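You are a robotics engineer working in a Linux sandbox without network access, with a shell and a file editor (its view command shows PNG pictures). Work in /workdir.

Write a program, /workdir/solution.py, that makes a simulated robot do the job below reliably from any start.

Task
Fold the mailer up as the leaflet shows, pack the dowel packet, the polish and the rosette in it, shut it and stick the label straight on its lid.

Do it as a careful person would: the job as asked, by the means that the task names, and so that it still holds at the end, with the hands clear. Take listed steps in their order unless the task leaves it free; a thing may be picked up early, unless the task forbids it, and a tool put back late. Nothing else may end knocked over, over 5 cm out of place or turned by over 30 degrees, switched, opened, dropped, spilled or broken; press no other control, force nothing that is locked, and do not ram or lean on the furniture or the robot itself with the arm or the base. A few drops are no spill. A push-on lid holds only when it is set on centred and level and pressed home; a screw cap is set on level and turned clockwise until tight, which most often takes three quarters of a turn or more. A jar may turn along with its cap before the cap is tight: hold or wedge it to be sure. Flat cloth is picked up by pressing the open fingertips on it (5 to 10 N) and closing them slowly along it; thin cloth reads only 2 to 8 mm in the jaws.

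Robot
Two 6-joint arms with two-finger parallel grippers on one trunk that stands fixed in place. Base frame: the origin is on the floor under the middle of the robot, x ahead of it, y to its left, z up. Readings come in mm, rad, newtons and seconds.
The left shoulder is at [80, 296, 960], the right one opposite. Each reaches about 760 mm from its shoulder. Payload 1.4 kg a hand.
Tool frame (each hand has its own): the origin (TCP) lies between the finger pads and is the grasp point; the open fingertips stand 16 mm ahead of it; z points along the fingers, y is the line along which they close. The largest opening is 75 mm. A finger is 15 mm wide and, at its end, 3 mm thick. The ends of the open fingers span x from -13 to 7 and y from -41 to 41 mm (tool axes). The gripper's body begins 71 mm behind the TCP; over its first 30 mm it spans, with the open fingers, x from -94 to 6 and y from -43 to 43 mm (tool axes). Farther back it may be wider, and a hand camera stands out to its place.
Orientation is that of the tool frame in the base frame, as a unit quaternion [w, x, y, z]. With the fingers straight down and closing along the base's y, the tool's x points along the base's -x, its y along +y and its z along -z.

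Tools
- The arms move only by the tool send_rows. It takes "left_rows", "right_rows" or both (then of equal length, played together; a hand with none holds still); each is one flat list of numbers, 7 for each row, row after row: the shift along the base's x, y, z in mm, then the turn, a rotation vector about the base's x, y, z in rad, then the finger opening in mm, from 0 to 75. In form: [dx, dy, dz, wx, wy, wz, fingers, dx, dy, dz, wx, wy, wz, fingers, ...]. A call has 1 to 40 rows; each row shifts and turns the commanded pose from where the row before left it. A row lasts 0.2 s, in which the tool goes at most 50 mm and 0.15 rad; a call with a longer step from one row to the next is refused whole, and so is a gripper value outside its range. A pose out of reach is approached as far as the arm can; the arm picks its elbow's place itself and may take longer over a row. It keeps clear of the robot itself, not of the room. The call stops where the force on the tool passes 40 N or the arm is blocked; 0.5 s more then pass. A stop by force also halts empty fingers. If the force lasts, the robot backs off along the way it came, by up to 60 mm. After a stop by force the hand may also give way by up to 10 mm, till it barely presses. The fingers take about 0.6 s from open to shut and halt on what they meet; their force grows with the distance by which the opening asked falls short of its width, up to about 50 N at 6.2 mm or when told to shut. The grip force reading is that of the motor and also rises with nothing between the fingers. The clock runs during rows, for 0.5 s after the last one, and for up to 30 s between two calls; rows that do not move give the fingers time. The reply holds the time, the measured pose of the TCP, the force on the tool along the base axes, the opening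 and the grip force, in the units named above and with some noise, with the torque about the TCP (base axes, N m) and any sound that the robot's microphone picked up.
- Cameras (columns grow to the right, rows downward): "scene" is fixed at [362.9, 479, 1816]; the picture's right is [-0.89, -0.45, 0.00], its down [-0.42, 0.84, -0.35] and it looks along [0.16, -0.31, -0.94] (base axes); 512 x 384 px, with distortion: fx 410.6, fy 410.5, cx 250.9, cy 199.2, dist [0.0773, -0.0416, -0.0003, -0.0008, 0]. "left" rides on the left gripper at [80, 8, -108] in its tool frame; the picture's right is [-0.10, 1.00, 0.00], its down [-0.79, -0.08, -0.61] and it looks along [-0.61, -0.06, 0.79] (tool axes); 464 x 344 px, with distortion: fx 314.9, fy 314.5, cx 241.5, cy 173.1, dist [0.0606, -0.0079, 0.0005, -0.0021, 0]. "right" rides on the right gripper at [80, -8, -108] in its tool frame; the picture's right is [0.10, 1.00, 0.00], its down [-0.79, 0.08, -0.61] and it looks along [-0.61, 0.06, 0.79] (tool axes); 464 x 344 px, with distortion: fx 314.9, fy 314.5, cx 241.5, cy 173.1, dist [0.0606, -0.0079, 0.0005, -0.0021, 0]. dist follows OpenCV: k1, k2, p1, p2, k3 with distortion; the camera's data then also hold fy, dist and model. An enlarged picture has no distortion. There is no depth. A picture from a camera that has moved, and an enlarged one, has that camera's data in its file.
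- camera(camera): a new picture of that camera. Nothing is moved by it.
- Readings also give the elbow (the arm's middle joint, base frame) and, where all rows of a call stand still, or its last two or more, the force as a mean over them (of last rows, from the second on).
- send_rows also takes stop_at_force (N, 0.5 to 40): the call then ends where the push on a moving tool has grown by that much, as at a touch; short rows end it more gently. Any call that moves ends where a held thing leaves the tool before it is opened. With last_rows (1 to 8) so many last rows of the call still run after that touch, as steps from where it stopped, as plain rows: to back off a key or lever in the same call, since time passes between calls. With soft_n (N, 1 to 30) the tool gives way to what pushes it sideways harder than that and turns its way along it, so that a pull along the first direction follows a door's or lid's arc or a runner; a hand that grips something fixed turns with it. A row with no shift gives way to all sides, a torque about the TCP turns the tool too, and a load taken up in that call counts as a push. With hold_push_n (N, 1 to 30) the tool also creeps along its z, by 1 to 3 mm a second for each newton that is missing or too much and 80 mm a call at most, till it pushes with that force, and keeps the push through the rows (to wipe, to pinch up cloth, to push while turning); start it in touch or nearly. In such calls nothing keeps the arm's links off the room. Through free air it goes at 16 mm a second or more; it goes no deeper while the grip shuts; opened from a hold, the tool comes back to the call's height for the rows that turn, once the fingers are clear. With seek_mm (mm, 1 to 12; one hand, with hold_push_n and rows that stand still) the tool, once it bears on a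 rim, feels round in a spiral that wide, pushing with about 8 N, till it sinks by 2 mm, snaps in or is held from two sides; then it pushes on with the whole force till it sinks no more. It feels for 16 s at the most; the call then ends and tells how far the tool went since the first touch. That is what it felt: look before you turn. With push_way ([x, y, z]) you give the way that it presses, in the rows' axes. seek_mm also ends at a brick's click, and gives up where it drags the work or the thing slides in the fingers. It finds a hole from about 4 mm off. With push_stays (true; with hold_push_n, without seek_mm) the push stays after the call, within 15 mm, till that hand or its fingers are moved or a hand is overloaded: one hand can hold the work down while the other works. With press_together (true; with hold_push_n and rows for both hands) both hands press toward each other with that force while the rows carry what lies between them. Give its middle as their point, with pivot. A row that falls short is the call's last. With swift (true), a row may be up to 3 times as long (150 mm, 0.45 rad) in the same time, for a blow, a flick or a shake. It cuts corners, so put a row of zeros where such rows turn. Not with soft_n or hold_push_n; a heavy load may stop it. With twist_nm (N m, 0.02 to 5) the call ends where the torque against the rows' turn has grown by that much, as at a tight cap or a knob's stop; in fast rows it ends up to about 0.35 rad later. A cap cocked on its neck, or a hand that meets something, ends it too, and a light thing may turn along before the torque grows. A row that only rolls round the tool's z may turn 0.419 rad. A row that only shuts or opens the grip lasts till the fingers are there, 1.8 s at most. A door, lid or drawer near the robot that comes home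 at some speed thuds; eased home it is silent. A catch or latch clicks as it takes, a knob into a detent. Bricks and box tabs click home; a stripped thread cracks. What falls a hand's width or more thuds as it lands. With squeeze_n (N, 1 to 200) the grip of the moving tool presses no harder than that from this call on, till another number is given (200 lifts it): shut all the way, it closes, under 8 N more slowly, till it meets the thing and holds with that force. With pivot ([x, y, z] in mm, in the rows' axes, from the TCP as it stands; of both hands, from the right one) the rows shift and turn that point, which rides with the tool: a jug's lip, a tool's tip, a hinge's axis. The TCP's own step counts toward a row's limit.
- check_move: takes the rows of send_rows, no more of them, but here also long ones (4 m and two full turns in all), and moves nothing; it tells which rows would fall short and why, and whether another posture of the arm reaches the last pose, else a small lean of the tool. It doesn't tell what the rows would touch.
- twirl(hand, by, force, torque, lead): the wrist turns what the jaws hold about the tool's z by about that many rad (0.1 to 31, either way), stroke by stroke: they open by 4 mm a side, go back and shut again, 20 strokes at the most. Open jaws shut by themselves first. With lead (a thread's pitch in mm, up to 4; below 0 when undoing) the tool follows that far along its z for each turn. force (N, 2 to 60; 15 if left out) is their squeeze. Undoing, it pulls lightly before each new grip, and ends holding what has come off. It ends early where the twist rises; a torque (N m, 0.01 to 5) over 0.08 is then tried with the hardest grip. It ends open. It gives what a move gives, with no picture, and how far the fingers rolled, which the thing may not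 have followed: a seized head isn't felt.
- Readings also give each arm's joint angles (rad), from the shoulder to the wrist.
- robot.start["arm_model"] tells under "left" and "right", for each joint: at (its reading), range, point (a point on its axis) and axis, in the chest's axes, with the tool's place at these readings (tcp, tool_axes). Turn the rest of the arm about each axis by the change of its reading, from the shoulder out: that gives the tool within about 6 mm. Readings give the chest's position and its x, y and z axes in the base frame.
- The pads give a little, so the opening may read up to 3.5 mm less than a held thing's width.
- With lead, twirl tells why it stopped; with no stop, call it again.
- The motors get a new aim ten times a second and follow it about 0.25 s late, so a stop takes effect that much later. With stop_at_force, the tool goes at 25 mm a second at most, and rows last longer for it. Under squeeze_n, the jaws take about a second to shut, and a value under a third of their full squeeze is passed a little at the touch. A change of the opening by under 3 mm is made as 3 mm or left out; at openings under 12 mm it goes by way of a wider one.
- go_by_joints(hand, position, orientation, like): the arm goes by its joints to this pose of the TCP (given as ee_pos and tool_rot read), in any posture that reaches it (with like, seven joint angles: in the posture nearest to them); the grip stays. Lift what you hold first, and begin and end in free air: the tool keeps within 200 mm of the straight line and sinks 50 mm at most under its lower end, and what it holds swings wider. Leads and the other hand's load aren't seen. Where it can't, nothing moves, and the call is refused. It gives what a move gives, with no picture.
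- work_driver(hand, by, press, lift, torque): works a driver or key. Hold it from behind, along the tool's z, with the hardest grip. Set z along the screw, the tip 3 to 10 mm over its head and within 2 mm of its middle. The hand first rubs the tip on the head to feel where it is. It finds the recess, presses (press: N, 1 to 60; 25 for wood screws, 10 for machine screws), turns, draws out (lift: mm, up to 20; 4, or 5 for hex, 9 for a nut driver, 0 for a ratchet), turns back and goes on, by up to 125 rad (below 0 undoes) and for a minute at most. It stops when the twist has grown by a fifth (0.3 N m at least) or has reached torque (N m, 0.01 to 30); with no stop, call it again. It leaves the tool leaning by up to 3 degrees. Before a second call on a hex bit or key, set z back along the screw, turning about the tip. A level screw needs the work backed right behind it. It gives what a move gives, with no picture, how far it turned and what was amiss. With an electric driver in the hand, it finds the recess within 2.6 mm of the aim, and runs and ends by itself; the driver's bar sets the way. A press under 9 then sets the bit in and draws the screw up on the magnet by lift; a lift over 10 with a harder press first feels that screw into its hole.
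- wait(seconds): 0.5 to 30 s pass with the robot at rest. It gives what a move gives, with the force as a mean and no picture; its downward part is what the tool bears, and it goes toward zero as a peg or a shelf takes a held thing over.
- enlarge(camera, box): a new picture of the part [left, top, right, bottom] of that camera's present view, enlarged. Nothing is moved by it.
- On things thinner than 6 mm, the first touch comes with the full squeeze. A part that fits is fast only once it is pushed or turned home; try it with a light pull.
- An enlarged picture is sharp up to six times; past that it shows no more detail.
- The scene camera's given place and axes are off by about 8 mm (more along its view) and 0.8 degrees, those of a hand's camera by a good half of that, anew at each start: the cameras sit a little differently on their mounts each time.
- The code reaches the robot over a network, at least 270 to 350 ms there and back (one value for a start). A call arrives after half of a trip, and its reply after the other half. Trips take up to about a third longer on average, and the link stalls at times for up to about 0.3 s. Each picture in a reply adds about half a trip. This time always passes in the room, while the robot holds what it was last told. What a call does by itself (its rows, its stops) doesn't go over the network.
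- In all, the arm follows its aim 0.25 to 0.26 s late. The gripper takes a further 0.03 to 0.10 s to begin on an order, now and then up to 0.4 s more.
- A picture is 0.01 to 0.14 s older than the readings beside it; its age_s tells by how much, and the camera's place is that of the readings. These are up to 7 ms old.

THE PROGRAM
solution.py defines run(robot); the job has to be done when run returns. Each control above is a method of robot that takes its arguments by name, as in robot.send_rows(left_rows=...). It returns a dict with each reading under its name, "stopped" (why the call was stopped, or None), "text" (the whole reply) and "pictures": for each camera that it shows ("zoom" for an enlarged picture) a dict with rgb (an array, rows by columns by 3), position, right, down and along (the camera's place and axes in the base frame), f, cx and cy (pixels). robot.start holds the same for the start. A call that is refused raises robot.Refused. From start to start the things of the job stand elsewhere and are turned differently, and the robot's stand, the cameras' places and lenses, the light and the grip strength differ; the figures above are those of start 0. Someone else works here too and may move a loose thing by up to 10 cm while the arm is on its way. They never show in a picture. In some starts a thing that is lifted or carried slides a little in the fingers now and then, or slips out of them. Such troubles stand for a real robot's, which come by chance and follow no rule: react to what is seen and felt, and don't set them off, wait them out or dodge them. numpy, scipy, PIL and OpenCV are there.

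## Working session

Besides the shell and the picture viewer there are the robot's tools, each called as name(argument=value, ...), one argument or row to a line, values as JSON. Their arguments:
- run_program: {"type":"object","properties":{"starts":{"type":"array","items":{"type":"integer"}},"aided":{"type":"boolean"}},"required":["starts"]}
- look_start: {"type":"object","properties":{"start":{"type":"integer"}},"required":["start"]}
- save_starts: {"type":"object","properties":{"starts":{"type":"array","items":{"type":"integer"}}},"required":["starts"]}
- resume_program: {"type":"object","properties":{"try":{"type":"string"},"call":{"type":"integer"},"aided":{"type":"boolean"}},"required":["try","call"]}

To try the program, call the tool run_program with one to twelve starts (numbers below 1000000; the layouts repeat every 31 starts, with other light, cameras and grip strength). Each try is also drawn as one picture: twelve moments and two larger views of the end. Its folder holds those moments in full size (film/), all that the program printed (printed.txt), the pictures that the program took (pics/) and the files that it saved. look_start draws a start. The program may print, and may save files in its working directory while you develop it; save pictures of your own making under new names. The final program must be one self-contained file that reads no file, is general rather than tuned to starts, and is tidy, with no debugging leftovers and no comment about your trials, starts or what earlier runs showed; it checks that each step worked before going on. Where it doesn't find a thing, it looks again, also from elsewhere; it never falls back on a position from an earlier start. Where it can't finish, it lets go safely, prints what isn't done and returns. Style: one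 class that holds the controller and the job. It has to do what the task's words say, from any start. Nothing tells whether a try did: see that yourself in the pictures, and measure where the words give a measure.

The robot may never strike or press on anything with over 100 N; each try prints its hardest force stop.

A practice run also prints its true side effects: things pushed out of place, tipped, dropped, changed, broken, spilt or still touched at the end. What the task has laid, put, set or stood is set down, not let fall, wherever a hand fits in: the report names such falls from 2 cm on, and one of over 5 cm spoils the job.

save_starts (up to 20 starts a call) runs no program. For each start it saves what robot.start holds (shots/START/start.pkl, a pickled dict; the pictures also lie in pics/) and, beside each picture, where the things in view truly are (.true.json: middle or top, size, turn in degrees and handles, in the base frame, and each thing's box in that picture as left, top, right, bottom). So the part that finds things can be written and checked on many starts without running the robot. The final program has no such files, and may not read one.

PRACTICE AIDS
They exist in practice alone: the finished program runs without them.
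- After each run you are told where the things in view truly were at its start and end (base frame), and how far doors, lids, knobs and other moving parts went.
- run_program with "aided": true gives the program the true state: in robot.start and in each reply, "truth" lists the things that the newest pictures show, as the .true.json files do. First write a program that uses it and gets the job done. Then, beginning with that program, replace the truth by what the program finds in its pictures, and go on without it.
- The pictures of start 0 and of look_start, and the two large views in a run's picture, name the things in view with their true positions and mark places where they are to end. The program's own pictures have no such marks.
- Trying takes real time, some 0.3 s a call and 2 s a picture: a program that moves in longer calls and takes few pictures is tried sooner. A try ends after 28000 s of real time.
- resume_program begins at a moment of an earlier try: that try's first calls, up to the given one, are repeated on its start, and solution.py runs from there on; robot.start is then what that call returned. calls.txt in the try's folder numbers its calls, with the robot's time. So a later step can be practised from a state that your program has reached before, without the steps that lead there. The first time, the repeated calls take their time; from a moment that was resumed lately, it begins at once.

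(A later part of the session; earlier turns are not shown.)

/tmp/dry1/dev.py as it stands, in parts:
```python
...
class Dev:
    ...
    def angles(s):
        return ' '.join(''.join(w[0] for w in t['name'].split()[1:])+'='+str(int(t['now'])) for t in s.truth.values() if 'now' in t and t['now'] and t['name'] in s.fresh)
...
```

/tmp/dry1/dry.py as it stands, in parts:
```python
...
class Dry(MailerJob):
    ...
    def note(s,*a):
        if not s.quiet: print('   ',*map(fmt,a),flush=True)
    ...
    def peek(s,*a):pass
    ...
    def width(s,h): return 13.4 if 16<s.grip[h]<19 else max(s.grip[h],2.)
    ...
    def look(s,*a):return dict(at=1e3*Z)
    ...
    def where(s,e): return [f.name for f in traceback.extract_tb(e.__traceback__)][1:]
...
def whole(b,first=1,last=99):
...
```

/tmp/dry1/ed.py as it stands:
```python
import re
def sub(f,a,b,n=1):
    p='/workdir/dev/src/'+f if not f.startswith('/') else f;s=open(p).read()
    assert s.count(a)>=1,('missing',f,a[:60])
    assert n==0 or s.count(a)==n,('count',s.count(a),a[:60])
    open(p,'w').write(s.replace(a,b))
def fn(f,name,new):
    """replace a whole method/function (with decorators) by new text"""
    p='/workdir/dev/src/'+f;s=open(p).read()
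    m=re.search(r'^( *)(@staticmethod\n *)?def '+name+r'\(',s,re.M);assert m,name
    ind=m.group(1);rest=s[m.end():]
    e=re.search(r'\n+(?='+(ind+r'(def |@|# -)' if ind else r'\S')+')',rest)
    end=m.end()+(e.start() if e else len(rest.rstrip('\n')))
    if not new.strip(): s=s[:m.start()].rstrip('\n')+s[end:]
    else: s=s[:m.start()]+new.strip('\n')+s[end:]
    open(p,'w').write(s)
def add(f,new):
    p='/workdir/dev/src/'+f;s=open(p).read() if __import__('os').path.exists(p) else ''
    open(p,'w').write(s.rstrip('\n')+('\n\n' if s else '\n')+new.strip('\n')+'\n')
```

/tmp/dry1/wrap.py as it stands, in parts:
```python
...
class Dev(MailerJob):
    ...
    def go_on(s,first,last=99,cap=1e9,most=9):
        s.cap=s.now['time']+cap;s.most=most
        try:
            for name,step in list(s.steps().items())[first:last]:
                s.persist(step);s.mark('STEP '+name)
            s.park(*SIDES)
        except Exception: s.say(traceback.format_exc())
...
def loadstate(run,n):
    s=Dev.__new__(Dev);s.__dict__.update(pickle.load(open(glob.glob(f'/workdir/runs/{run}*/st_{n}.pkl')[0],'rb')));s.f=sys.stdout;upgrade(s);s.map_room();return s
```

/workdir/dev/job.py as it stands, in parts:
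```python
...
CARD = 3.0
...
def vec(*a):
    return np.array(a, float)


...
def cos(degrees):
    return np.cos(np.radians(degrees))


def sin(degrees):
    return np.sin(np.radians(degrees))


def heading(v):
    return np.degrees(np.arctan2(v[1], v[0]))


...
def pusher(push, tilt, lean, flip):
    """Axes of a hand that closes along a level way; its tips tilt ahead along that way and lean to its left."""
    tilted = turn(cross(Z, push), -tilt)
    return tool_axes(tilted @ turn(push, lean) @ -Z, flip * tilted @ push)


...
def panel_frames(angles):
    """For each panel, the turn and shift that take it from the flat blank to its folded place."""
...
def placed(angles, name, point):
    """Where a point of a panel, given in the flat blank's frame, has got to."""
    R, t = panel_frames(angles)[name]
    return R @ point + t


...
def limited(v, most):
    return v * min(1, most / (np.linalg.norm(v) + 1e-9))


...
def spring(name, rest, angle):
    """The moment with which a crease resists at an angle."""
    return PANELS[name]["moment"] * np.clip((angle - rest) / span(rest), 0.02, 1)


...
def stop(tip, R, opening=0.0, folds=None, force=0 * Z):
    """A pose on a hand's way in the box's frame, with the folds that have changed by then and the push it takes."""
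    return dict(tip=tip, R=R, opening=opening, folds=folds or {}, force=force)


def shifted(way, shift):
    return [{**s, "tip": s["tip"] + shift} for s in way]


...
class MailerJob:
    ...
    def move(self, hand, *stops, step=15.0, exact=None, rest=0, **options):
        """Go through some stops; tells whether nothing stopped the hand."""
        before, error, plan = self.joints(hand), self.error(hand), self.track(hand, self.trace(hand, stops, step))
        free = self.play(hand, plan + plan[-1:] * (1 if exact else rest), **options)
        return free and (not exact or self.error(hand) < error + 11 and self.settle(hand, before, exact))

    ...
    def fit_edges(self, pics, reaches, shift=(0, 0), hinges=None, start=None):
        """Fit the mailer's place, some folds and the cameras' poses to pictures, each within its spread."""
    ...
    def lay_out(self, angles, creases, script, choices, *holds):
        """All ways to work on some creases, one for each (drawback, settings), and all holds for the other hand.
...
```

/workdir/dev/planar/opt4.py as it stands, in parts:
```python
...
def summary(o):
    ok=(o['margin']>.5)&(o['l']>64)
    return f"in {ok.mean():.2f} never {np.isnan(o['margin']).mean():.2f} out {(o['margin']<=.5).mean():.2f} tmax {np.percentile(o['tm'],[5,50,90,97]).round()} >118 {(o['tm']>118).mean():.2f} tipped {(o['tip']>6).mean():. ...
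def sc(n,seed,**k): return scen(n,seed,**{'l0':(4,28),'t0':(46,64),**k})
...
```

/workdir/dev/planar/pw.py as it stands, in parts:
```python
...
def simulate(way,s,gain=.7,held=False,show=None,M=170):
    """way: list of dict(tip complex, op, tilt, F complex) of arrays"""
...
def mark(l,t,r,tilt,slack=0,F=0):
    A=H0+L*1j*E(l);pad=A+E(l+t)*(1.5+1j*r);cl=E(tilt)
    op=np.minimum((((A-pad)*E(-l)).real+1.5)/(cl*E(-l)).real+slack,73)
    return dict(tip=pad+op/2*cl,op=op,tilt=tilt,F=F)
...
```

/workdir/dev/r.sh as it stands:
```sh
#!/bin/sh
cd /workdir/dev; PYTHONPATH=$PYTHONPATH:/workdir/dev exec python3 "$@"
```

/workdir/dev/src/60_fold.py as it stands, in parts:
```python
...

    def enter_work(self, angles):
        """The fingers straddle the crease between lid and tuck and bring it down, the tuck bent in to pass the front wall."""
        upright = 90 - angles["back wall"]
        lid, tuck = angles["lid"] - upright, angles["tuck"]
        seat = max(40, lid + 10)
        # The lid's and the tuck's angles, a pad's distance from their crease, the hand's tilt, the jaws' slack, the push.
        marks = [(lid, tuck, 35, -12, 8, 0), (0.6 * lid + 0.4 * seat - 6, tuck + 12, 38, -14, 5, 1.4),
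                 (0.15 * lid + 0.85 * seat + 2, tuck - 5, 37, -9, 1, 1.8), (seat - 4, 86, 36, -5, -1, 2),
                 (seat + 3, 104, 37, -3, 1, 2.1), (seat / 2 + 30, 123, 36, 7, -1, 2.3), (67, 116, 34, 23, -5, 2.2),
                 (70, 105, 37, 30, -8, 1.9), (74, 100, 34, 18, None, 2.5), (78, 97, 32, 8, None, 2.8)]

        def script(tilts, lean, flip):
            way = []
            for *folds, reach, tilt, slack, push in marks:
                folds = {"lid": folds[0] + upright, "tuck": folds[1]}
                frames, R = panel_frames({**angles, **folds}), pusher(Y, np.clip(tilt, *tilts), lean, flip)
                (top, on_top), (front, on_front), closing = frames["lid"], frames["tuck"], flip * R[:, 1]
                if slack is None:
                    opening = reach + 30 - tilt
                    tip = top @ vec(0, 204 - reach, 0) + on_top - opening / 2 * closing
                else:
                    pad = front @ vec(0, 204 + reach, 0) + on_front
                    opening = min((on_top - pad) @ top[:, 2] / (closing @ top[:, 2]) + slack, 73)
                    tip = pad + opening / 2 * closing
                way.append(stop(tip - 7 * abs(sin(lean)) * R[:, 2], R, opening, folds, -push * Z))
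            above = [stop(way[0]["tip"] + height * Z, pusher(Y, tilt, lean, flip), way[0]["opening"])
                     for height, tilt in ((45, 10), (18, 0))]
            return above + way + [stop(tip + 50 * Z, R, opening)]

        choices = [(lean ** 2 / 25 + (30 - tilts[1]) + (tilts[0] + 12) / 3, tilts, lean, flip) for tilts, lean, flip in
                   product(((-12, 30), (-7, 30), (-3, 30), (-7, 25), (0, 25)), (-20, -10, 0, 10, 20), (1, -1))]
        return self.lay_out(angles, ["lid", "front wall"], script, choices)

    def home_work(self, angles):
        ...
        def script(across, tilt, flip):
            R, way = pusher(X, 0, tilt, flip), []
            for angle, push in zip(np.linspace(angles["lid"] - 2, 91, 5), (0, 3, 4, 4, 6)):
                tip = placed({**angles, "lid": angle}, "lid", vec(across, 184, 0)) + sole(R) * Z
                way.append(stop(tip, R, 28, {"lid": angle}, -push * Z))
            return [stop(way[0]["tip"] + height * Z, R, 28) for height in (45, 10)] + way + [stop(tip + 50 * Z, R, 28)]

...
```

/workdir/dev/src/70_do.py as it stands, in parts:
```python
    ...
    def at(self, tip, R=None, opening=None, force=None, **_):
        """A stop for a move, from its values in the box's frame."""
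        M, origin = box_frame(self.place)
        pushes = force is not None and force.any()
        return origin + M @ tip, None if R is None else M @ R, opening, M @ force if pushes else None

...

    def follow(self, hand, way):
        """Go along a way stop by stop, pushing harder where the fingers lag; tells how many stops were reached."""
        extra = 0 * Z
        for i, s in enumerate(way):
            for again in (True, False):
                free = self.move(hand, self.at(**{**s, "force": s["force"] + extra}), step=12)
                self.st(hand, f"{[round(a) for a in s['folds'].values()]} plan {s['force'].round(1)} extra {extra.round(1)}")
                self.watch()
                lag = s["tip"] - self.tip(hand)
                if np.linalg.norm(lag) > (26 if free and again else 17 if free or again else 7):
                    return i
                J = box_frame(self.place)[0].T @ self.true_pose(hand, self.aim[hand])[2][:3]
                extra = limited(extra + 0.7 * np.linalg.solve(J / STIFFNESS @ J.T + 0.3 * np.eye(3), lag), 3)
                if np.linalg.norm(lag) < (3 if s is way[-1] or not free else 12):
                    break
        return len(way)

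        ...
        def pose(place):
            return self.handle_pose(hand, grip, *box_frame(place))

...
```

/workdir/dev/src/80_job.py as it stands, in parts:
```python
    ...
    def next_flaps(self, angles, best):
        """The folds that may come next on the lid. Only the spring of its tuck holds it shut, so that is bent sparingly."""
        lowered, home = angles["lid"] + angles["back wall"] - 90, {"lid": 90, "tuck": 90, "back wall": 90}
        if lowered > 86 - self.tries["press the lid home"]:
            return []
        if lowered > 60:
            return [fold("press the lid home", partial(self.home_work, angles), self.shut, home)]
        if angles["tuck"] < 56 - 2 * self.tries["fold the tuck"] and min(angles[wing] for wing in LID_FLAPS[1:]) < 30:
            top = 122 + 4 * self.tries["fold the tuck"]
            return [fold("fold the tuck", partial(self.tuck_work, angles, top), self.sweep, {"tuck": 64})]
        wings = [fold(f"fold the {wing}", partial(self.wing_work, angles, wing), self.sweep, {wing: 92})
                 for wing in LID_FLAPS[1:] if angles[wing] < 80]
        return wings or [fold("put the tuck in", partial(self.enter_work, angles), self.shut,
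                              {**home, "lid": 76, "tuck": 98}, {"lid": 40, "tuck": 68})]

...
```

```bash
cd /workdir/dev/planar; export PYTHONPATH=$PYTHONPATH:/workdir/dev/planar; (timeout 560 python3 opt4.py 1 200 > o1.txt &  timeout 560 python3 opt4.py 2 200 > o2.txt; wait); cat o1.txt o2.txt
```

```text
0 0.662 0.93
20 0.334 1.08
40 0.308 0.78
60 0.353 0.58
80 0.212 0.48
100 0.213 0.48
120 0.277 0.58
140 0.257 0.62
160 0.17 0.41
180 0.187 0.49
[[  2.1  10.   32.8 -10.6   8.1   0.3]
 [  3.2  12.2  34.3 -10.3   7.3   1. ]
 [ -2.7   7.   36.2 -10.8   5.9   1.8]
 [ -5.6  88.2  37.9 -12.9   3.4   1.8]
 [  4.8 112.3  34.3 -12.1   4.7   1.4]
 [ -0.8   2.7   1.5  -5.8  -8.7   0.4]]
1 op 33/38/44 l 6/16/27 t 48/56/67 yb 0/0/0 tip -0/-0/-0 r1 25/33/42 r2 -18/-7/5 n 0.0 0.0 F 0.0 0.0 ff 0.0 0.0 lag -4/0/5 -4/-1/3
2 op 42/47/53 l 18/27/37 t 55/67/79 yb -1/-0/0 tip -0/0/0 r1 27/35/42 r2 1/12/24 n 1.2 0.0 F -0.0 -1.2 ff 0.0 -1.0 lag -5/-1/3 -4/-1/3
3 op 43/49/55 l 27/33/38 t 55/66/79 yb -1/-0/0 tip -0/0/0 r1 30/37/43 r2 5/16/28 n 1.1 0.0 F -0.2 -1.3 ff 0.0 -1.8 lag -5/-1/3 -1/2/6
4 op 52/56/61 l 31/37/42 t 68/78/87 yb -1/0/1 tip -0/-0/0 r1 30/37/43 r2 21/30/41 n 2.1 0.0 F 0.8 -2.1 ff 0.0 -1.8 lag -0/4/8 -6/-2/2
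5 op 54/59/67 l 36/43/51 t 79/92/103 yb 0/1/7 tip -1/-0/-0 r1 30/37/43 r2 36/46/60 n 3.4 0.7 F 2.1 -3.4 ff 0.0 -1.4 lag 2/6/13 -12/-7/-3
6 op 48/54/62 l 36/43/50 t 79/98/107 yb -0/1/12 tip -1/-0/-0 r1 29/35/41 r2 34/46/59 n 3.9 3.4 F 1.5 -3.8 ff -1.7 -0.4 lag 2/6/14 -12/-7/-3
7 op 43/49/60 l 41/46/53 t 87/104/110 yb 0/1/14 tip -1/-0/-0 r1 26/33/40 r2 34/45/59 n 4.4 5.7 F 1.6 -5.0 ff -1.7 -0.4 lag -0/5/12 -14/-9/-4
8 op 37/47/59 l 43/49/54 t 96/107/112 yb 0/1/15 tip -1/-0/-0 r1 23/31/39 r2 34/45/59 n 4.8 7.3 F 1.2 -5.4 ff -1.7 -0.4 lag -0/4/12 -15/-9/-4
9 op 33/45/59 l 53/57/61 t 101/108/113 yb 0/1/16 tip -1/-0/-0 r1 23/30/38 r2 34/45/59 n 4.9 7.9 F 1.3 -5.4 ff -1.7 -0.4 lag 1/6/12 -15/-9/-3
10 op 32/45/58 l 54/58/63 t 101/109/113 yb 0/2/17 tip -1/-0/-0 r1 22/28/37 r2 34/45/59 n 5.1 8.2 F 1.4 -5.3 ff -1.7 -0.4 lag 2/6/12 -15/-8/-3
11 op 32/44/57 l 65/69/72 t 102/109/113 yb 0/2/19 tip -1/-0/-0 r1 22/28/36 r2 32/44/58 n 5.1 8.0 F 1.9 -4.8 ff -1.7 -0.4 lag 3/8/14 -14/-6/-1
12 op 30/43/57 l 66/69/72 t 104/110/114 yb 1/3/21 tip -1/-0/-0 r1 22/28/35 r2 32/44/58 n 5.2 7.8 F 2.0 -4.6 ff -1.7 -0.4 lag 2/7/13 -14/-6/-2
in 0.92 never 0.02 out 0.05 tmax [107. 111. 114. 115.] >118 0.00 tipped 0.00 yb [ 1. 21.] r1 [22. 28. 35.]
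[-20  35] in 0.92 never 0.01 out 0.06 tmax [107. 111. 113. 114.] >118 0.00 tipped 0.01 yb [ 1. 33.] r1 [26. 33. 36.]
[-10  30] in 0.94 never 0.01 out 0.05 tmax [107. 111. 114. 114.] >118 0.00 tipped 0.00 yb [ 1. 24.] r1 [26. 30. 34.]
[-3 30] in 0.90 never 0.05 out 0.06 tmax [102. 112. 115. 116.] >118 0.00 tipped 0.00 yb [ 1. 25.] r1 [12. 24. 27.]
[ 0 25] in 0.88 never 0.07 out 0.05 tmax [ 83. 112. 116. 117.] >118 0.01 tipped 0.00 yb [ 1. 44.] r1 [ 8. 22. 25.]
[-10  15] in 0.93 never 0.01 out 0.05 tmax [108. 111. 113. 115.] >118 0.00 tipped 0.00 yb [ 1. 22.] r1 [26. 30. 34.]
{'l0': (4, 12)} in 0.92 never 0.01 out 0.06 tmax [108. 111. 114. 115.] >118 0.00 tipped 0.00 yb [ 0. 23.] r1 [22. 27. 35.]
{'l0': (34, 44), 't0': (56, 68)} in 0.79 never 0.00 out 0.21 tmax [106. 110. 113. 114.] >118 0.00 tipped 0.01 yb [ 1. 52.] r1 [22. 31. 36.]
{'err': 1.6} in 0.84 never 0.08 out 0.08 tmax [ 65. 111. 114. 116.] >118 0.00 tipped 0.02 yb [ 0. 43.] r1 [ 2. 26. 35.]
{'W': (0.7, 0.9)} in 0.91 never 0.03 out 0.06 tmax [107. 111. 114. 115.] >118 0.00 tipped 0.01 yb [ 1. 35.] r1 [21. 27. 35.]
{'t0': (40, 50)} in 0.79 never 0.13 out 0.08 tmax [ 71. 111. 114. 115.] >118 0.00 tipped 0.01 yb [ 1. 72.] r1 [14. 26. 35.]
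{'t0': (58, 70)} in 0.94 never 0.01 out 0.05 tmax [108. 111. 114. 115.] >118 0.00 tipped 0.00 yb [ 0. 17.] r1 [23. 28. 36.]
0 0.592 0.95
20 0.322 0.91
40 0.307 0.7
60 0.331 0.57
80 0.223 0.42
100 0.181 0.42
120 0.184 0.34
140 0.249 0.38
160 0.152 0.47
180 0.203 0.61
[[ -3.7  -7.3  33.8 -13.9   6.2  -0.2]
 [ -3.3  17.1  34.6 -13.7   7.7   0.7]
 [ -0.7   1.1  33.9 -10.9   6.9   1.5]
 [ -4.   76.6  32.6 -12.    5.6   1.8]
 [  6.  110.2  34.1 -10.7   4.3   1.4]
 [ -4.   -0.3  -0.1  -7.   -9.4   0.5]]
1 op 32/37/43 l 6/16/27 t 48/56/67 yb 0/0/0 tip -0/-0/-0 r1 26/34/43 r2 -18/-7/5 n 0.0 0.0 F 0.0 0.0 ff 0.0 0.0 lag -4/0/5 -4/-1/3
2 op 42/47/52 l 14/22/31 t 55/67/80 yb -0/0/1 tip -0/-0/0 r1 28/35/42 r2 -2/9/21 n 1.2 0.0 F 0.3 -1.2 ff 0.0 -0.7 lag -4/1/5 -5/-1/2
3 op 40/46/53 l 26/32/37 t 55/65/78 yb -1/-0/0 tip -0/0/0 r1 30/37/42 r2 2/13/25 n 1.0 0.0 F -0.3 -1.3 ff 0.0 -1.5 lag -6/-2/2 -2/2/6
4 op 47/51/56 l 30/35/40 t 64/73/82 yb -1/0/1 tip -0/-0/0 r1 30/37/41 r2 15/23/33 n 1.7 0.0 F 0.5 -2.0 ff 0.0 -1.8 lag -1/3/6 -4/-1/3
5 op 55/61/67 l 38/44/51 t 77/90/101 yb 0/1/5 tip -1/-0/-0 r1 30/37/41 r2 37/47/58 n 3.4 0.7 F 2.1 -3.3 ff 0.0 -1.4 lag 2/7/12 -11/-7/-3
6 op 49/55/62 l 37/43/51 t 77/98/107 yb -0/1/10 tip -1/-0/-0 r1 28/35/40 r2 36/47/58 n 3.9 3.6 F 1.4 -3.8 ff -1.9 -0.5 lag 2/7/14 -11/-7/-3
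7 op 44/50/59 l 41/47/53 t 83/105/110 yb -0/1/12 tip -1/-0/-0 r1 26/33/39 r2 35/47/58 n 4.4 5.9 F 1.3 -5.1 ff -1.9 -0.5 lag -0/4/12 -13/-9/-4
8 op 38/48/58 l 44/49/54 t 96/106/111 yb 0/1/12 tip -1/-0/-0 r1 23/31/38 r2 35/47/58 n 4.8 7.5 F 1.0 -5.5 ff -1.9 -0.5 lag 0/4/11 -14/-9/-4
9 op 33/46/57 l 52/57/62 t 99/108/113 yb 0/1/13 tip -1/-0/-0 r1 23/30/37 r2 35/46/58 n 5.0 8.3 F 1.1 -5.5 ff -1.9 -0.5 lag 1/6/12 -15/-9/-3
10 op 32/46/57 l 54/59/63 t 101/109/113 yb 0/1/13 tip -1/-0/-0 r1 22/28/35 r2 35/46/58 n 5.1 8.5 F 1.2 -5.4 ff -1.9 -0.5 lag 2/6/12 -15/-9/-3
11 op 32/45/56 l 65/69/73 t 101/109/113 yb 0/1/15 tip -1/-0/-0 r1 22/28/35 r2 34/46/58 n 5.2 8.3 F 1.7 -4.9 ff -1.9 -0.5 lag 3/7/13 -14/-7/-1
12 op 32/44/55 l 66/69/72 t 103/110/114 yb 0/2/17 tip -1/-0/-0 r1 22/28/34 r2 33/46/58 n 5.2 8.0 F 1.9 -4.8 ff -1.9 -0.5 lag 2/7/13 -14/-7/-2
in 0.92 never 0.03 out 0.05 tmax [107. 111. 114. 115.] >118 0.00 tipped 0.00 yb [ 0. 17.] r1 [22. 28. 34.]
[-20  35] in 0.92 never 0.01 out 0.06 tmax [107. 111. 113. 114.] >118 0.00 tipped 0.01 yb [ 0. 26.] r1 [25. 32. 35.]
[-10  30] in 0.92 never 0.01 out 0.07 tmax [108. 111. 113. 114.] >118 0.00 tipped 0.01 yb [ 0. 22.] r1 [26. 31. 34.]
[-3 30] in 0.89 never 0.05 out 0.06 tmax [ 86. 112. 115. 116.] >118 0.00 tipped 0.00 yb [ 0. 20.] r1 [13. 24. 27.]
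[ 0 25] in 0.86 never 0.08 out 0.06 tmax [ 79. 112. 115. 117.] >118 0.01 tipped 0.00 yb [ 0. 42.] r1 [ 9. 22. 25.]
[-10  15] in 0.91 never 0.02 out 0.06 tmax [108. 111. 113. 114.] >118 0.00 tipped 0.01 yb [ 0. 21.] r1 [26. 31. 34.]
{'l0': (4, 12)} in 0.92 never 0.02 out 0.06 tmax [107. 111. 114. 115.] >118 0.00 tipped 0.00 yb [ 0. 17.] r1 [22. 28. 34.]
{'l0': (34, 44), 't0': (56, 68)} in 0.78 never 0.00 out 0.22 tmax [106. 110. 113. 114.] >118 0.00 tipped 0.01 yb [ 1. 44.] r1 [23. 31. 35.]
{'err': 1.6} in 0.84 never 0.08 out 0.08 tmax [ 63. 111. 114. 115.] >118 0.00 tipped 0.02 yb [-0. 37.] r1 [-2. 27. 34.]
{'W': (0.7, 0.9)} in 0.92 never 0.01 out 0.06 tmax [107. 111. 114. 115.] >118 0.00 tipped 0.00 yb [ 0. 26.] r1 [22. 27. 34.]
{'t0': (40, 50)} in 0.81 never 0.12 out 0.06 tmax [ 72. 111. 114. 115.] >118 0.00 tipped 0.01 yb [ 1. 69.] r1 [14. 26. 33.]
{'t0': (58, 70)} in 0.94 never 0.01 out 0.05 tmax [108. 111. 114. 115.] >118 0.00 tipped 0.00 yb [ 0. 12.] r1 [23. 28. 34.]
```

```bash
cd /workdir/dev/planar; export PYTHONPATH=$PYTHONPATH:/workdir/dev/planar; cat > ev5.py <<'EOF'
from opt4 import *
def way(X,s,lims,dt=-3,F=-2.2j,k=.3):
    m=[];lim=lims[np.arange(len(s['l']))%len(lims)].T
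    seat=np.clip(s['lb']+8,40,50)
    for i,(l,t,r,tilt,slack,P) in enumerate(X):
        if i<3: l,t=l*(i>0)+s['lb']+(seat-s['lb'])*(0,.4,.85)[i],t*(i>0)+s['tb']
        else: l=l+seat
        tilt=np.clip(tilt+(seat-40)*.8*(i>2),*lim)
        m.append(mark(l,t,r,tilt,slack,-1j*P*(i>0)))
    l5,w5,tilt5=l,m[-1],tilt
    pad=(w5['tip']+w5['op']/2*E(w5['tilt'])-H0)*E(-l5);G=np.array([l5,np.maximum(l5,54),l5*0+70]);n=len(l5)
    def f(mem,l,t):
        st=mem.get('st',np.zeros(n,int));cnt=mem.get('cnt',np.zeros(n,int))+1;last=G[st,np.arange(n)]
        done=mem.get('done',np.zeros(n,bool))|(st==2)&(l>67)
        mem['low']=np.clip(mem.get('low',0)+.8*np.clip(last-l,-8,8)*~done,-16,16)
        sq=np.where((t<106)&~done,np.clip((110-t)/2.2,3,6),0);mem['sq']=np.minimum(mem.get('sq',0)+sq,w5['op']-24)
        on=((t>=106)|(cnt>=4))&(st<2);st=st+on;cnt=cnt*~on;mem.update(st=st,cnt=cnt,done=done);goal=G[st,np.arange(n)]
        tilt=np.clip(tilt5+(goal-l5)+dt*(st>0)+mem['sq']*k,*lim);op=w5['op']-mem['sq']
        return dict(tip=H0+pad*E(goal+mem['low'])-op/2*E(tilt),op=op,tilt=tilt,F=F)
    return [{**m[0],'tip':m[0]['tip']+18j}]+m+[f]*9
X=np.array([(0,0,34,-12,7,0),(-2,14,35,-12,7,.9),(-1,3,35,-11,6,1.6),(-5,83,36,-12,4,1.8),(5,108,35,-10,4,1.8)],float)
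LIMS=np.array([(-12,30),(-7,30),(-3,30)],float)
s=sc(600,999);o=simulate(way(X,s,LIMS,k=0),s,show=1);print(summary(o))
for kw in(dict(k=0),dict(k=0,dt=0),dict(k=0,dt=-7),dict(k=0,dt=4),dict(k=.5),dict(k=0,F=-1-2.2j),dict(k=0,F=-3.2j)):print(kw,summary(simulate(way(X,s,LIMS,**kw),s)))
for lim in np.array([(-12,30),(-7,30),(-3,30),(0,25),(-10,12),(-3,15)]): print(lim,summary(simulate(way(X,s,lim[None],k=0),s,M=300)))
for k in (dict(l0=(4,12)),dict(l0=(30,40),t0=(56,68)),dict(l0=(42,49),t0=(56,68)),dict(err=1.6),dict(W=(.7,.9)),dict(t0=(40,50)),dict(t0=(58,70))):
    s=sc(600,5,**k);print(k,summary(simulate(way(X,s,LIMS,k=0),s,M=300)))
EOF
python3 ev5.py
```

```text
1 op 33/38/44 l 6/16/27 t 48/56/67 yb 0/0/0 tip -0/-0/-0 r1 26/34/43 r2 -18/-7/6 n 0.0 0.0 F 0.0 0.0 ff 0.0 0.0 lag -4/0/5 -4/-1/3
2 op 41/46/52 l 15/23/32 t 54/66/79 yb -0/0/0 tip -0/-0/0 r1 28/35/42 r2 -3/9/21 n 1.1 0.0 F 0.2 -1.1 ff 0.0 -0.9 lag -4/0/4 -4/-0/3
3 op 41/47/54 l 26/33/38 t 54/65/78 yb -1/-0/0 tip -0/0/0 r1 31/38/43 r2 2/14/26 n 1.0 0.0 F -0.3 -1.3 ff 0.0 -1.6 lag -6/-2/2 -3/1/5
4 op 50/54/59 l 30/36/41 t 65/76/85 yb -0/0/1 tip -0/-0/0 r1 31/38/43 r2 18/27/37 n 1.9 0.0 F 0.7 -2.0 ff 0.0 -1.8 lag -0/3/7 -5/-1/3
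5 op 56/61/66 l 37/44/51 t 77/90/101 yb 0/1/5 tip -1/-0/-0 r1 30/37/42 r2 37/47/57 n 3.3 1.1 F 2.0 -3.3 ff 0.0 -1.8 lag 2/6/12 -10/-5/-1
6 op 50/55/61 l 36/43/51 t 80/100/110 yb 0/2/13 tip -1/-1/-0 r1 29/36/41 r2 37/48/59 n 3.9 3.0 F 2.3 -4.5 ff 0.0 -2.2 lag -1/3/10 -9/-4/1
7 op 44/51/60 l 37/43/52 t 89/107/114 yb 0/2/18 tip -1/-1/-0 r1 28/35/40 r2 37/48/60 n 4.3 4.4 F 2.2 -5.3 ff 0.0 -2.2 lag -2/1/8 -10/-5/0
8 op 39/50/59 l 39/48/67 t 99/108/115 yb 0/2/20 tip -1/-1/-0 r1 27/34/40 r2 37/48/60 n 4.3 6.5 F 2.0 -5.9 ff 0.0 -2.2 lag -3/1/6 -12/-5/-0
9 op 37/49/59 l 46/58/71 t 98/107/114 yb 0/2/21 tip -1/-1/-0 r1 26/32/38 r2 37/48/60 n 4.4 7.7 F 2.0 -5.8 ff 0.0 -2.2 lag -3/2/6 -11/-4/1
10 op 35/49/59 l 51/68/75 t 95/106/114 yb 1/3/21 tip -1/-1/-0 r1 23/31/38 r2 36/48/60 n 4.5 7.9 F 2.2 -5.4 ff 0.0 -2.2 lag -2/3/9 -10/-3/2
11 op 34/49/59 l 63/69/77 t 94/106/113 yb 1/4/21 tip -1/-1/-0 r1 22/30/37 r2 35/47/60 n 4.6 7.8 F 2.3 -5.1 ff 0.0 -2.2 lag -3/3/9 -8/-2/3
12 op 34/49/59 l 65/70/77 t 93/106/113 yb 1/5/22 tip -1/-1/-0 r1 21/29/36 r2 35/47/60 n 4.6 7.5 F 2.4 -4.9 ff 0.0 -2.2 lag -2/2/8 -8/-2/3
13 op 33/49/59 l 65/70/77 t 91/105/112 yb 1/6/22 tip -1/-1/-0 r1 20/29/36 r2 35/47/60 n 4.6 7.4 F 2.3 -4.8 ff 0.0 -2.2 lag -3/2/7 -8/-1/2
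14 op 33/49/59 l 65/71/77 t 86/105/113 yb 1/7/22 tip -1/-1/-0 r1 20/29/36 r2 35/47/60 n 4.6 7.3 F 2.2 -4.7 ff 0.0 -2.2 lag -3/1/7 -7/-1/2
in 0.91 never 0.03 out 0.05 tmax [106. 110. 114. 117.] >118 0.02 tipped 0.01 yb [ 1. 22.] r1 [20. 29. 36.]
{'k': 0} in 0.91 never 0.03 out 0.05 tmax [106. 110. 114. 117.] >118 0.02 tipped 0.01 yb [ 1. 22.] r1 [20. 29. 36.]
{'k': 0, 'dt': 0} in 0.90 never 0.03 out 0.06 tmax [106. 110. 115. 117.] >118 0.03 tipped 0.01 yb [ 1. 26.] r1 [21. 31. 38.]
{'k': 0, 'dt': -7} in 0.90 never 0.04 out 0.05 tmax [106. 110. 114. 117.] >118 0.02 tipped 0.01 yb [ 1. 21.] r1 [17. 25. 32.]
{'k': 0, 'dt': 4} in 0.86 never 0.05 out 0.09 tmax [107. 111. 115. 120.] >118 0.05 tipped 0.01 yb [ 0. 32.] r1 [19. 33. 40.]
{'k': 0.5} in 0.85 never 0.03 out 0.11 tmax [107. 111. 115. 119.] >118 0.04 tipped 0.01 yb [ 1. 37.] r1 [23. 33. 39.]
{'k': 0, 'F': (-1-2.2j)} in 0.91 never 0.03 out 0.06 tmax [106. 110. 113. 116.] >118 0.01 tipped 0.01 yb [ 1. 20.] r1 [21. 28. 35.]
{'k': 0, 'F': (-0-3.2j)} in 0.90 never 0.03 out 0.06 tmax [106. 111. 115. 119.] >118 0.04 tipped 0.02 yb [ 1. 24.] r1 [20. 29. 36.]
[-12  30] in 0.93 never 0.02 out 0.02 tmax [106. 110. 114. 117.] >118 0.03 tipped 0.02 yb [ 1. 22.] r1 [23. 31. 37.]
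[-7 30] in 0.94 never 0.02 out 0.03 tmax [106. 110. 114. 117.] >118 0.02 tipped 0.01 yb [ 1. 24.] r1 [21. 28. 36.]
[-3 30] in 0.92 never 0.03 out 0.04 tmax [105. 110. 114. 116.] >118 0.01 tipped 0.01 yb [ 1. 27.] r1 [18. 27. 34.]
[ 0 25] in 0.89 never 0.06 out 0.04 tmax [ 79. 110. 114. 116.] >118 0.01 tipped 0.01 yb [ 1. 36.] r1 [17. 26. 33.]
[-10  12] in 0.93 never 0.02 out 0.02 tmax [106. 110. 114. 117.] >118 0.03 tipped 0.02 yb [ 1. 22.] r1 [23. 31. 37.]
[-3 15] in 0.91 never 0.04 out 0.05 tmax [105. 110. 114. 116.] >118 0.01 tipped 0.01 yb [ 1. 26.] r1 [17. 24. 30.]
{'l0': (4, 12)} in 0.94 never 0.02 out 0.04 tmax [106. 110. 114. 117.] >118 0.02 tipped 0.02 yb [ 1. 24.] r1 [21. 29. 36.]
{'l0': (30, 40), 't0': (56, 68)} in 0.85 never 0.01 out 0.13 tmax [106. 110. 113. 114.] >118 0.00 tipped 0.14 yb [ 2. 31.] r1 [22. 29. 34.]
{'l0': (42, 49), 't0': (56, 68)} in 0.74 never 0.00 out 0.24 tmax [ 79. 110. 113. 114.] >118 0.00 tipped 0.19 yb [ 7. 57.] r1 [10. 28. 33.]
{'err': 1.6} in 0.84 never 0.07 out 0.07 tmax [ 61. 110. 114. 116.] >118 0.01 tipped 0.06 yb [ 0. 33.] r1 [ 9. 28. 36.]
{'W': (0.7, 0.9)} in 0.92 never 0.01 out 0.06 tmax [106. 110. 113. 115.] >118 0.01 tipped 0.07 yb [ 1. 27.] r1 [21. 28. 35.]
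{'t0': (40, 50)} in 0.86 never 0.06 out 0.08 tmax [ 72. 110. 113. 116.] >118 0.02 tipped 0.04 yb [ 1. 55.] r1 [15. 27. 35.]
{'t0': (58, 70)} in 0.94 never 0.01 out 0.04 tmax [107. 110. 113. 115.] >118 0.00 tipped 0.00 yb [ 1. 20.] r1 [23. 30. 37.]
```

```bash
cd /workdir/dev; cat > /tmp/e.py <<'EOF'
from ed import *
fn('60_fold.py','enter_work','''
    def enter_work(self, angles):
        """The fingers straddle the crease between lid and tuck, squeeze the tuck past the front wall and press the lid home."""
        upright = 90 - angles["back wall"]
        lid, tuck = angles["lid"] - upright, angles["tuck"]
        seat = np.clip(lid + 8, 40, 50)
        # The lid's and the tuck's angles, the front pad's distance from their crease, the tilt, the jaws' slack, the push.
        marks = [(lid, tuck, 34, -12, 7, 0), (0.6 * lid + 0.4 * seat - 2, tuck + 14, 35, -12, 7, 0.9),
                 (0.15 * lid + 0.85 * seat - 1, tuck + 3, 35, -11, 6, 1.6), (seat - 5, 83, 36, 0.8 * seat - 44, 4, 1.8),
                 (seat + 5, 108, 35, 0.8 * seat - 42, 4, 2)]

        def script(least, lean, flip):
            way, corner = [], -7 * abs(sin(lean))
            for *folds, reach, tilt, slack, push in marks:
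                folds, tilt = {"lid": folds[0] + upright, "tuck": folds[1]}, max(tilt, least)
                frames, R = panel_frames({**angles, **folds}), pusher(Y, tilt, lean, flip)
                (top, on_top), (front, on_front), closing = frames["lid"], frames["tuck"], flip * R[:, 1]
                pad = front @ vec(0, 204 + reach, 0) + on_front
                opening = min((on_top - pad) @ top[:, 2] / (closing @ top[:, 2]) + slack, 70)
                way.append(stop(pad + opening / 2 * closing + corner * R[:, 2], R, opening, folds, -push * Z))
            back = (pad + opening * closing - on_top) @ top
            for *folds, tilt, opening, push in [(54, 108, tilt + 46 - seat, opening, 2.2), (70, 108, tilt + 62 - seat, opening, 2.2),
                                                (78, 97, 6, 62, 3), (85, 93, 0, 68, 3.5), (91, 90, 0, 68, 4)]:
                folds, R = {"lid": folds[0] + upright, "tuck": folds[1]}, pusher(Y, tilt, lean, flip)
                tip = placed({**angles, **folds}, "lid", back) + R @ vec(0, -flip * opening / 2, corner)
                way.append(stop(tip, R, opening, folds, -push * Z))
            return [stop(way[0]["tip"] + height * Z, pusher(Y, max(tilt, least), lean, flip), way[0]["opening"])
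                    for height, tilt in ((45, 10), (18, -4))] + way

        choices = [(lean ** 2 / 25 + (least + 12) ** 2 / 20, least, lean, flip)
                   for least, lean, flip in product((-12, -7, -3, 0), (-20, -10, 0, 10, 20), (1, -1))]
        return self.lay_out(angles, ["lid", "front wall"], script, choices)
''')
sub('60_fold.py','''for height in (45, 10)] + way + [stop(tip + 50 * Z, R, 28)]''','''for height in (45, 10)] + way''')
sub('70_do.py','''    def follow(self, hand, way):
        """Go along a way stop by stop, pushing harder where the fingers lag; tells how many stops were reached."""
        extra = 0 * Z
''','''    def follow(self, hand, way, extra=None):
        """Go along a way stop by stop, adding to an extra push where the fingers lag; tells how many stops were reached."""
        extra = 0 * Z if extra is None else extra
''')
sub('70_do.py','''                extra = limited(extra + 0.7 *''','''                extra[:] = limited(extra + 0.7 *''')
fn('70_do.py','shut','''
    def enter(self, hand, way):
        self.move(hand, self.at(**way[1]), step=12, exact=1.5)
        extra, sunk, squeeze, place = 0 * Z, 0 * Z, 0, self.place
        going = self.follow(hand, way[2:6], extra) == 4
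        for s in way[6:-3]:
            for _ in range(4 * going):
                tip = s["tip"] + sunk + squeeze / 2 * np.sign(s["R"][1, 1]) * s["R"][:, 1]
                going = self.follow(hand, [{**s, "tip": tip, "opening": s["opening"] - squeeze}], extra) == 1
                place, lid, tuck = self.wedged(hand, place, s["folds"])
                short, past = s["folds"]["lid"] - lid, lid + self.angles["back wall"] > 154
                sunk += 0.7 * np.clip(short, -8, 8) * vec(0, -cos(lid), -sin(lid))
                going &= short < 20 and (tuck > 96 or not past)
                if not going or (short < 3 if past else tuck > 106.5 and s is not way[-4]):
                    break
                if tuck <= 106.5 and not past:
                    squeeze = min(squeeze + np.clip((110 - tuck) / 2.2, 3, 6), s["opening"] - 26)
        if going:
            self.follow(hand, shifted(way[-3:], sunk), extra)
            self.move(hand, self.at(way[-1]["tip"] + sunk, force=-6 * Z), rest=3)
            self.peek()
        self.move(hand, self.at(self.tip(hand), None, 70), self.at(self.tip(hand) + 25 * Z), step=6)
        self.move(hand, self.at(**{**way[0], "opening": 70}))
        self.place = place
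''')
sub('70_do.py','''    def enter(self, hand, way):
''','''    def enter(self, hand, way):
        """The hand's camera shows how far to sink and to squeeze: the tuck has to pass the front wall, yet keep its spring."""
''')
add('45_inspect.py','''
    def wedged(self, hand, place, folds):
        """The mailer's place and the angles of lid and tuck, as the hand that straddles them sees them."""
        pic, (tip, axes) = self.look(hand), self.pose(hand)
        starts = [dict(place=place, angles={**self.angles, "lid": folds["lid"] + lid, "tuck": folds["tuck"] + tuck})
                  for lid, tuck in product(range(-20, 11, 5), (-20, -8, 4))]
        fit = max((self.fit_edges([pic], (24, 16, 10, 6, 3, 2), (6, 1.5), {"lid": 8, "tuck": 10, "back wall": 1.5}, start)
                   for start in starts), key=lambda fit: fit["hit"].sum())
        (eye, R), (top, shift) = fit["cameras"][0], panel_frames(fit["angles"])["lid"]
        pads = eye + (tip + np.outer((1, -1), axes[:, 1]) * self.width(hand) / 2 - pic["at"]) @ pic["R"] @ R.T
        pad = (pads[pads[:, 1].argmin()] - shift) @ top - vec(0, 204, CARD / 2)
        lid = fit["angles"]["lid"] + fit["angles"]["back wall"] - self.angles["back wall"]
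        self.note("wedged", fit["place"] - self.place, lid, heading(pad[1:]) + 3.5, fit["angles"]["tuck"], "pad", np.hypot(*pad[1:]), fit["hit"].sum(), len(fit["hit"]))
        return fit["place"], lid, heading(pad[1:]) + 3.5
''')
sub('80_job.py','partial(self.home_work, angles), self.shut, home)','partial(self.home_work, angles), self.swing, home)')
sub('80_job.py','''partial(self.enter_work, angles), self.shut,
                              {**home, "lid": 76, "tuck": 98}, {"lid": 40, "tuck": 68})]''','''partial(self.enter_work, angles), self.enter, home, {"lid": 33, "tuck": 62})]''')
sub('80_job.py','if angles[wing] < 80]','if angles[wing] < 84 - 2 * self.tries[f"fold the {wing}"]]')
EOF
./r.sh /tmp/e.py; sh build.sh; cat > /workdir/solution.py <<'EOF'
import sys; sys.path.insert(0,'/workdir/dev')
from wrap import *
def run(robot):
    b=Dev(robot,('083',1087));b.tries.clear();b.now=robot.start;b.tries['fold the tuck']=1
    b.watched=('put the tuck in',)
    b.go_on(5,9,cap=900,most=2)
EOF
cat dry.py
```

```text
"""kinematic dry run"""
from off import *
class Dry(MailerJob):
    def __init__(s,b,quiet=True):
        s.__dict__.update(b.__dict__);s.__dict__.pop('note',0);s.quiet=quiet;s.rows=0;s.legs=0;s.w={h:0. for h in SIDES};s.lines=[]
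    def note(s,*a):
        if not s.quiet: print('   ',*map(fmt,a),flush=True)
    say=note
    def mark(s,a=''):s.marked=a
    def st(s,*a):pass
    def watch(s):pass
    def closeup(s,*a):pass
    def peek(s,*a):pass
    def joints(s,h): return s.aim[h] if h in s.aim else super().joints(h)
    def links(s,h): return s.joints(h)
    def width(s,h): return 13.4 if 16<s.grip[h]<19 else max(s.grip[h],2.)
    def play(s,h,p,**k):
        s.grip[h]=p[-1][1];s.command[h]=p[-1][0];s.rows+=len(p)+5
        return True
    def learn_friction(s,*a):pass
    def look(s,*a):return dict(at=1e3*Z)
    def zoom(s,*a):pass
    def refine(s,*a):pass
    def locate(s,*a):return True
    def look_round(s):pass
    def check_unmoved(s):pass
    def search(s,h,find,near):
        return MailerJob.search(s,h,lambda p:1,near) and s.label
    def find_things(s,p):return {k:{"match":1,**v} for k,v in s.things.items()}
    def find_label(s,*a):return None
    def held_label(s,*a):return ()
    def label_on_lid(s):s.check();return LABEL_SPOT,0
    def where(s,e): return [f.name for f in traceback.extract_tb(e.__traceback__)][1:]
    def holding(s,*a):return s.grip['right']<1
    truth={}
    def check(s,*a):
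        s.park(*SIDES);s.angles={**s.angles,**(a[0] if a else {})}
    def slide(s,*a): s.legs+=1;super().slide(*a)
    def carry_out(s,plan,action):
        s.lines.append(f"{plan['hand'][0]} {plan['score']:.0f}");super().carry_out(plan,action)
def whole(b,first=1,last=99):
    t=time.time()
    try:
        for name,step in list(b.steps().items())[first:last]:
            more=True
            while more:
                legs=b.legs;n=len(b.lines);b.marked=''
                more=step()
                if len(b.lines)>n: print(f'  {short(b.marked)}:{b.lines[-1]}',end='',flush=True)
                elif b.tries['slide']: print(f' @{b.legs-legs}{b.place.round().astype(int).tolist()}',end='',flush=True)
                if b.tries['slide']>3: raise Failure('slides')
            print(f' <{short(name)}>',end='',flush=True)
    except Failure as e: print(' FAIL',e,traceback.format_exc() if not b.quiet else b.where(e),end='')
    print(f'  | {b.rows*.2:.0f}s cpu {time.time()-t:.0f}')
if __name__=='__main__':
    for a in sys.argv[1:]:
        print(a,end=' ')
        if ':' in a: r,n=a.split(':');whole(Dry(loadstate(r,int(n)),quiet=False))
        else: whole(Dry(world(int(a))))
```

```bash
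cd /workdir/dev; sed -i 's/^    def holding(s,\*a)/    def wedged(s,h,p,f):return p,f["lid"],f["tuck"]\n&/' dry.py; cat > /tmp/x.py <<'EOF'
from dry import *
b=Dry(loadstate('083',1087),quiet=False);b.tries.clear();b.tries['fold the tuck']=1
whole(b,5,9)
EOF
./r.sh /tmp/x.py | cut -c1-250
```

```text
    fold put the tuck in 4.5
    plan left (7.2, 0, 0, -1) 4.5
  ptti:l 5 <stm>    label right (0.0, 1, [52, 0, -1]) 15.0 (array([ 582.80603027, -161.95866394,  815.        ]), np.float64(-150.14734077453613)) {'name': 'label', 'centre': [587.0, -159.0, 815.0], 'size': [60.0, 80.0, 0.0], 'yaw': -59.0, 'tilt': 0,
    near (array([ 582.80603027, -161.95866394,  815.        ]), np.float64(-150.14734077453613))
 <ttl> <liotl>    plan left (0.0, 1, 0, -1) 15.0
  :l 15 <pio>  | 180s cpu 1
```

resume_program(
  try="083_start20",
  call=1087,
  aided=true,
)

```text
start 20: the program ran to its end; ended at 3314 s after 91 calls; force stops 0; side effects: none; picture: runs/085_start20/film.png
truly, at the start (base frame, mm): mailer middle [453.0, 93.0, 741.0], turned -108.0 degrees; dowel packet middle [427.0, -198.0, 750.0], turned 113.0 degrees; mailer inside top [456.0, 92.0, 743.0], turned -108.0 degrees; polish middle [323.0, -365.0, 749.0], turned -75.0 degrees; rosette middle [418.0, -281.0, 749.0], turned 3.0 degrees; label middle [587.0, -159.0, 815.0], turned -59.0 degrees; mailer right front ear middle [346.0, 10.0, 741.0], turned to -0.0 degrees (shut 90.0, open 0.0); mailer front wall middle [378.0, 117.0, 741.0], turned to 0.0 degrees (shut 90.0, open 0.0); mailer right outer wall middle [416.0, -21.0, 741.0], turned to -0.0 degrees (shut 90.0, open 0.0); mailer right wall top middle [407.0, -49.0, 741.0], turned to -0.0 degrees (shut 90.0, open 0.0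); mailer right inner wall middle [398.0, -77.0, 741.0], turned to 0.0 degrees (shut 90.0, open 0.0); mailer left front ear middle [413.0, 224.0, 741.0], turned to -0.0 degrees (shut 90.0, open 0.0); mailer right back ear middle [492.0, -37.0, 741.0], turned to 0.0 degrees (shut 90.0, open 0.0); mailer back wall middle [527.0, 70.0, 741.0], turned to -0.0 degrees (shut 90.0, open 0.0); mailer left outer wall middle [489.0, 208.0, 741.0], turned to -0.0 degrees (shut 90.0, open 0.0); label feeder middle [624.0, -137.0, 777.0], turned -59.0 degrees
truly, at the end (base frame, mm): mailer middle [441.0, 100.0, 741.0], turned -97.0 degrees; dowel packet middle [427.0, -198.0, 750.0], turned 113.0 degrees; mailer inside top [445.0, 99.0, 743.0], turned -97.0 degrees; polish middle [323.0, -365.0, 749.0], turned -75.0 degrees; rosette middle [418.0, -281.0, 749.0], turned 3.0 degrees; label middle [587.0, -159.0, 815.0], turned -59.0 degrees; hinge packet middle [455.0, 485.0, 749.0], turned -98.0 degrees; glide packet middle [500.0, 390.0, 750.0], turned -86.0 degrees
truly, parts that move: mailer right front ear turns from 90 (shut) to 0 (open) degrees: -0 at the start, -0 to -0 on the way, -0 at the end; mailer front wall turns from 90 (shut) to 0 (open) degrees: 0 at the start, 0 to 90.4 on the way, 90.4 at the end; mailer right outer wall turns from 90 (shut) to 0 (open) degrees: -0 at the start, -0 to 89.6 on the way, 89.6 at the end; mailer right wall top turns from 90 (shut) to 0 (open) degrees: -0 at the start, -0 to 79.7 on the way, 79.7 at the end; mailer right inner wall turns from 90 (shut) to 0 (open) degrees: 0 at the start, 0 to 99.4 on the way, 99.4 at the end; mailer left front ear turns from 90 (shut) to 0 (open) degrees: -0 at the start, -0 to 89.4 on the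 way, 89.4 at the end; mailer right back ear turns from 90 (shut) to 0 (open) degrees: 0 at the start, 0 to 0 on the way, 0 at the end; mailer back wall turns from 90 (shut) to 0 (open) degrees: -0 at the start, -0 to 91.5 on the way, 91.2 at the end
```

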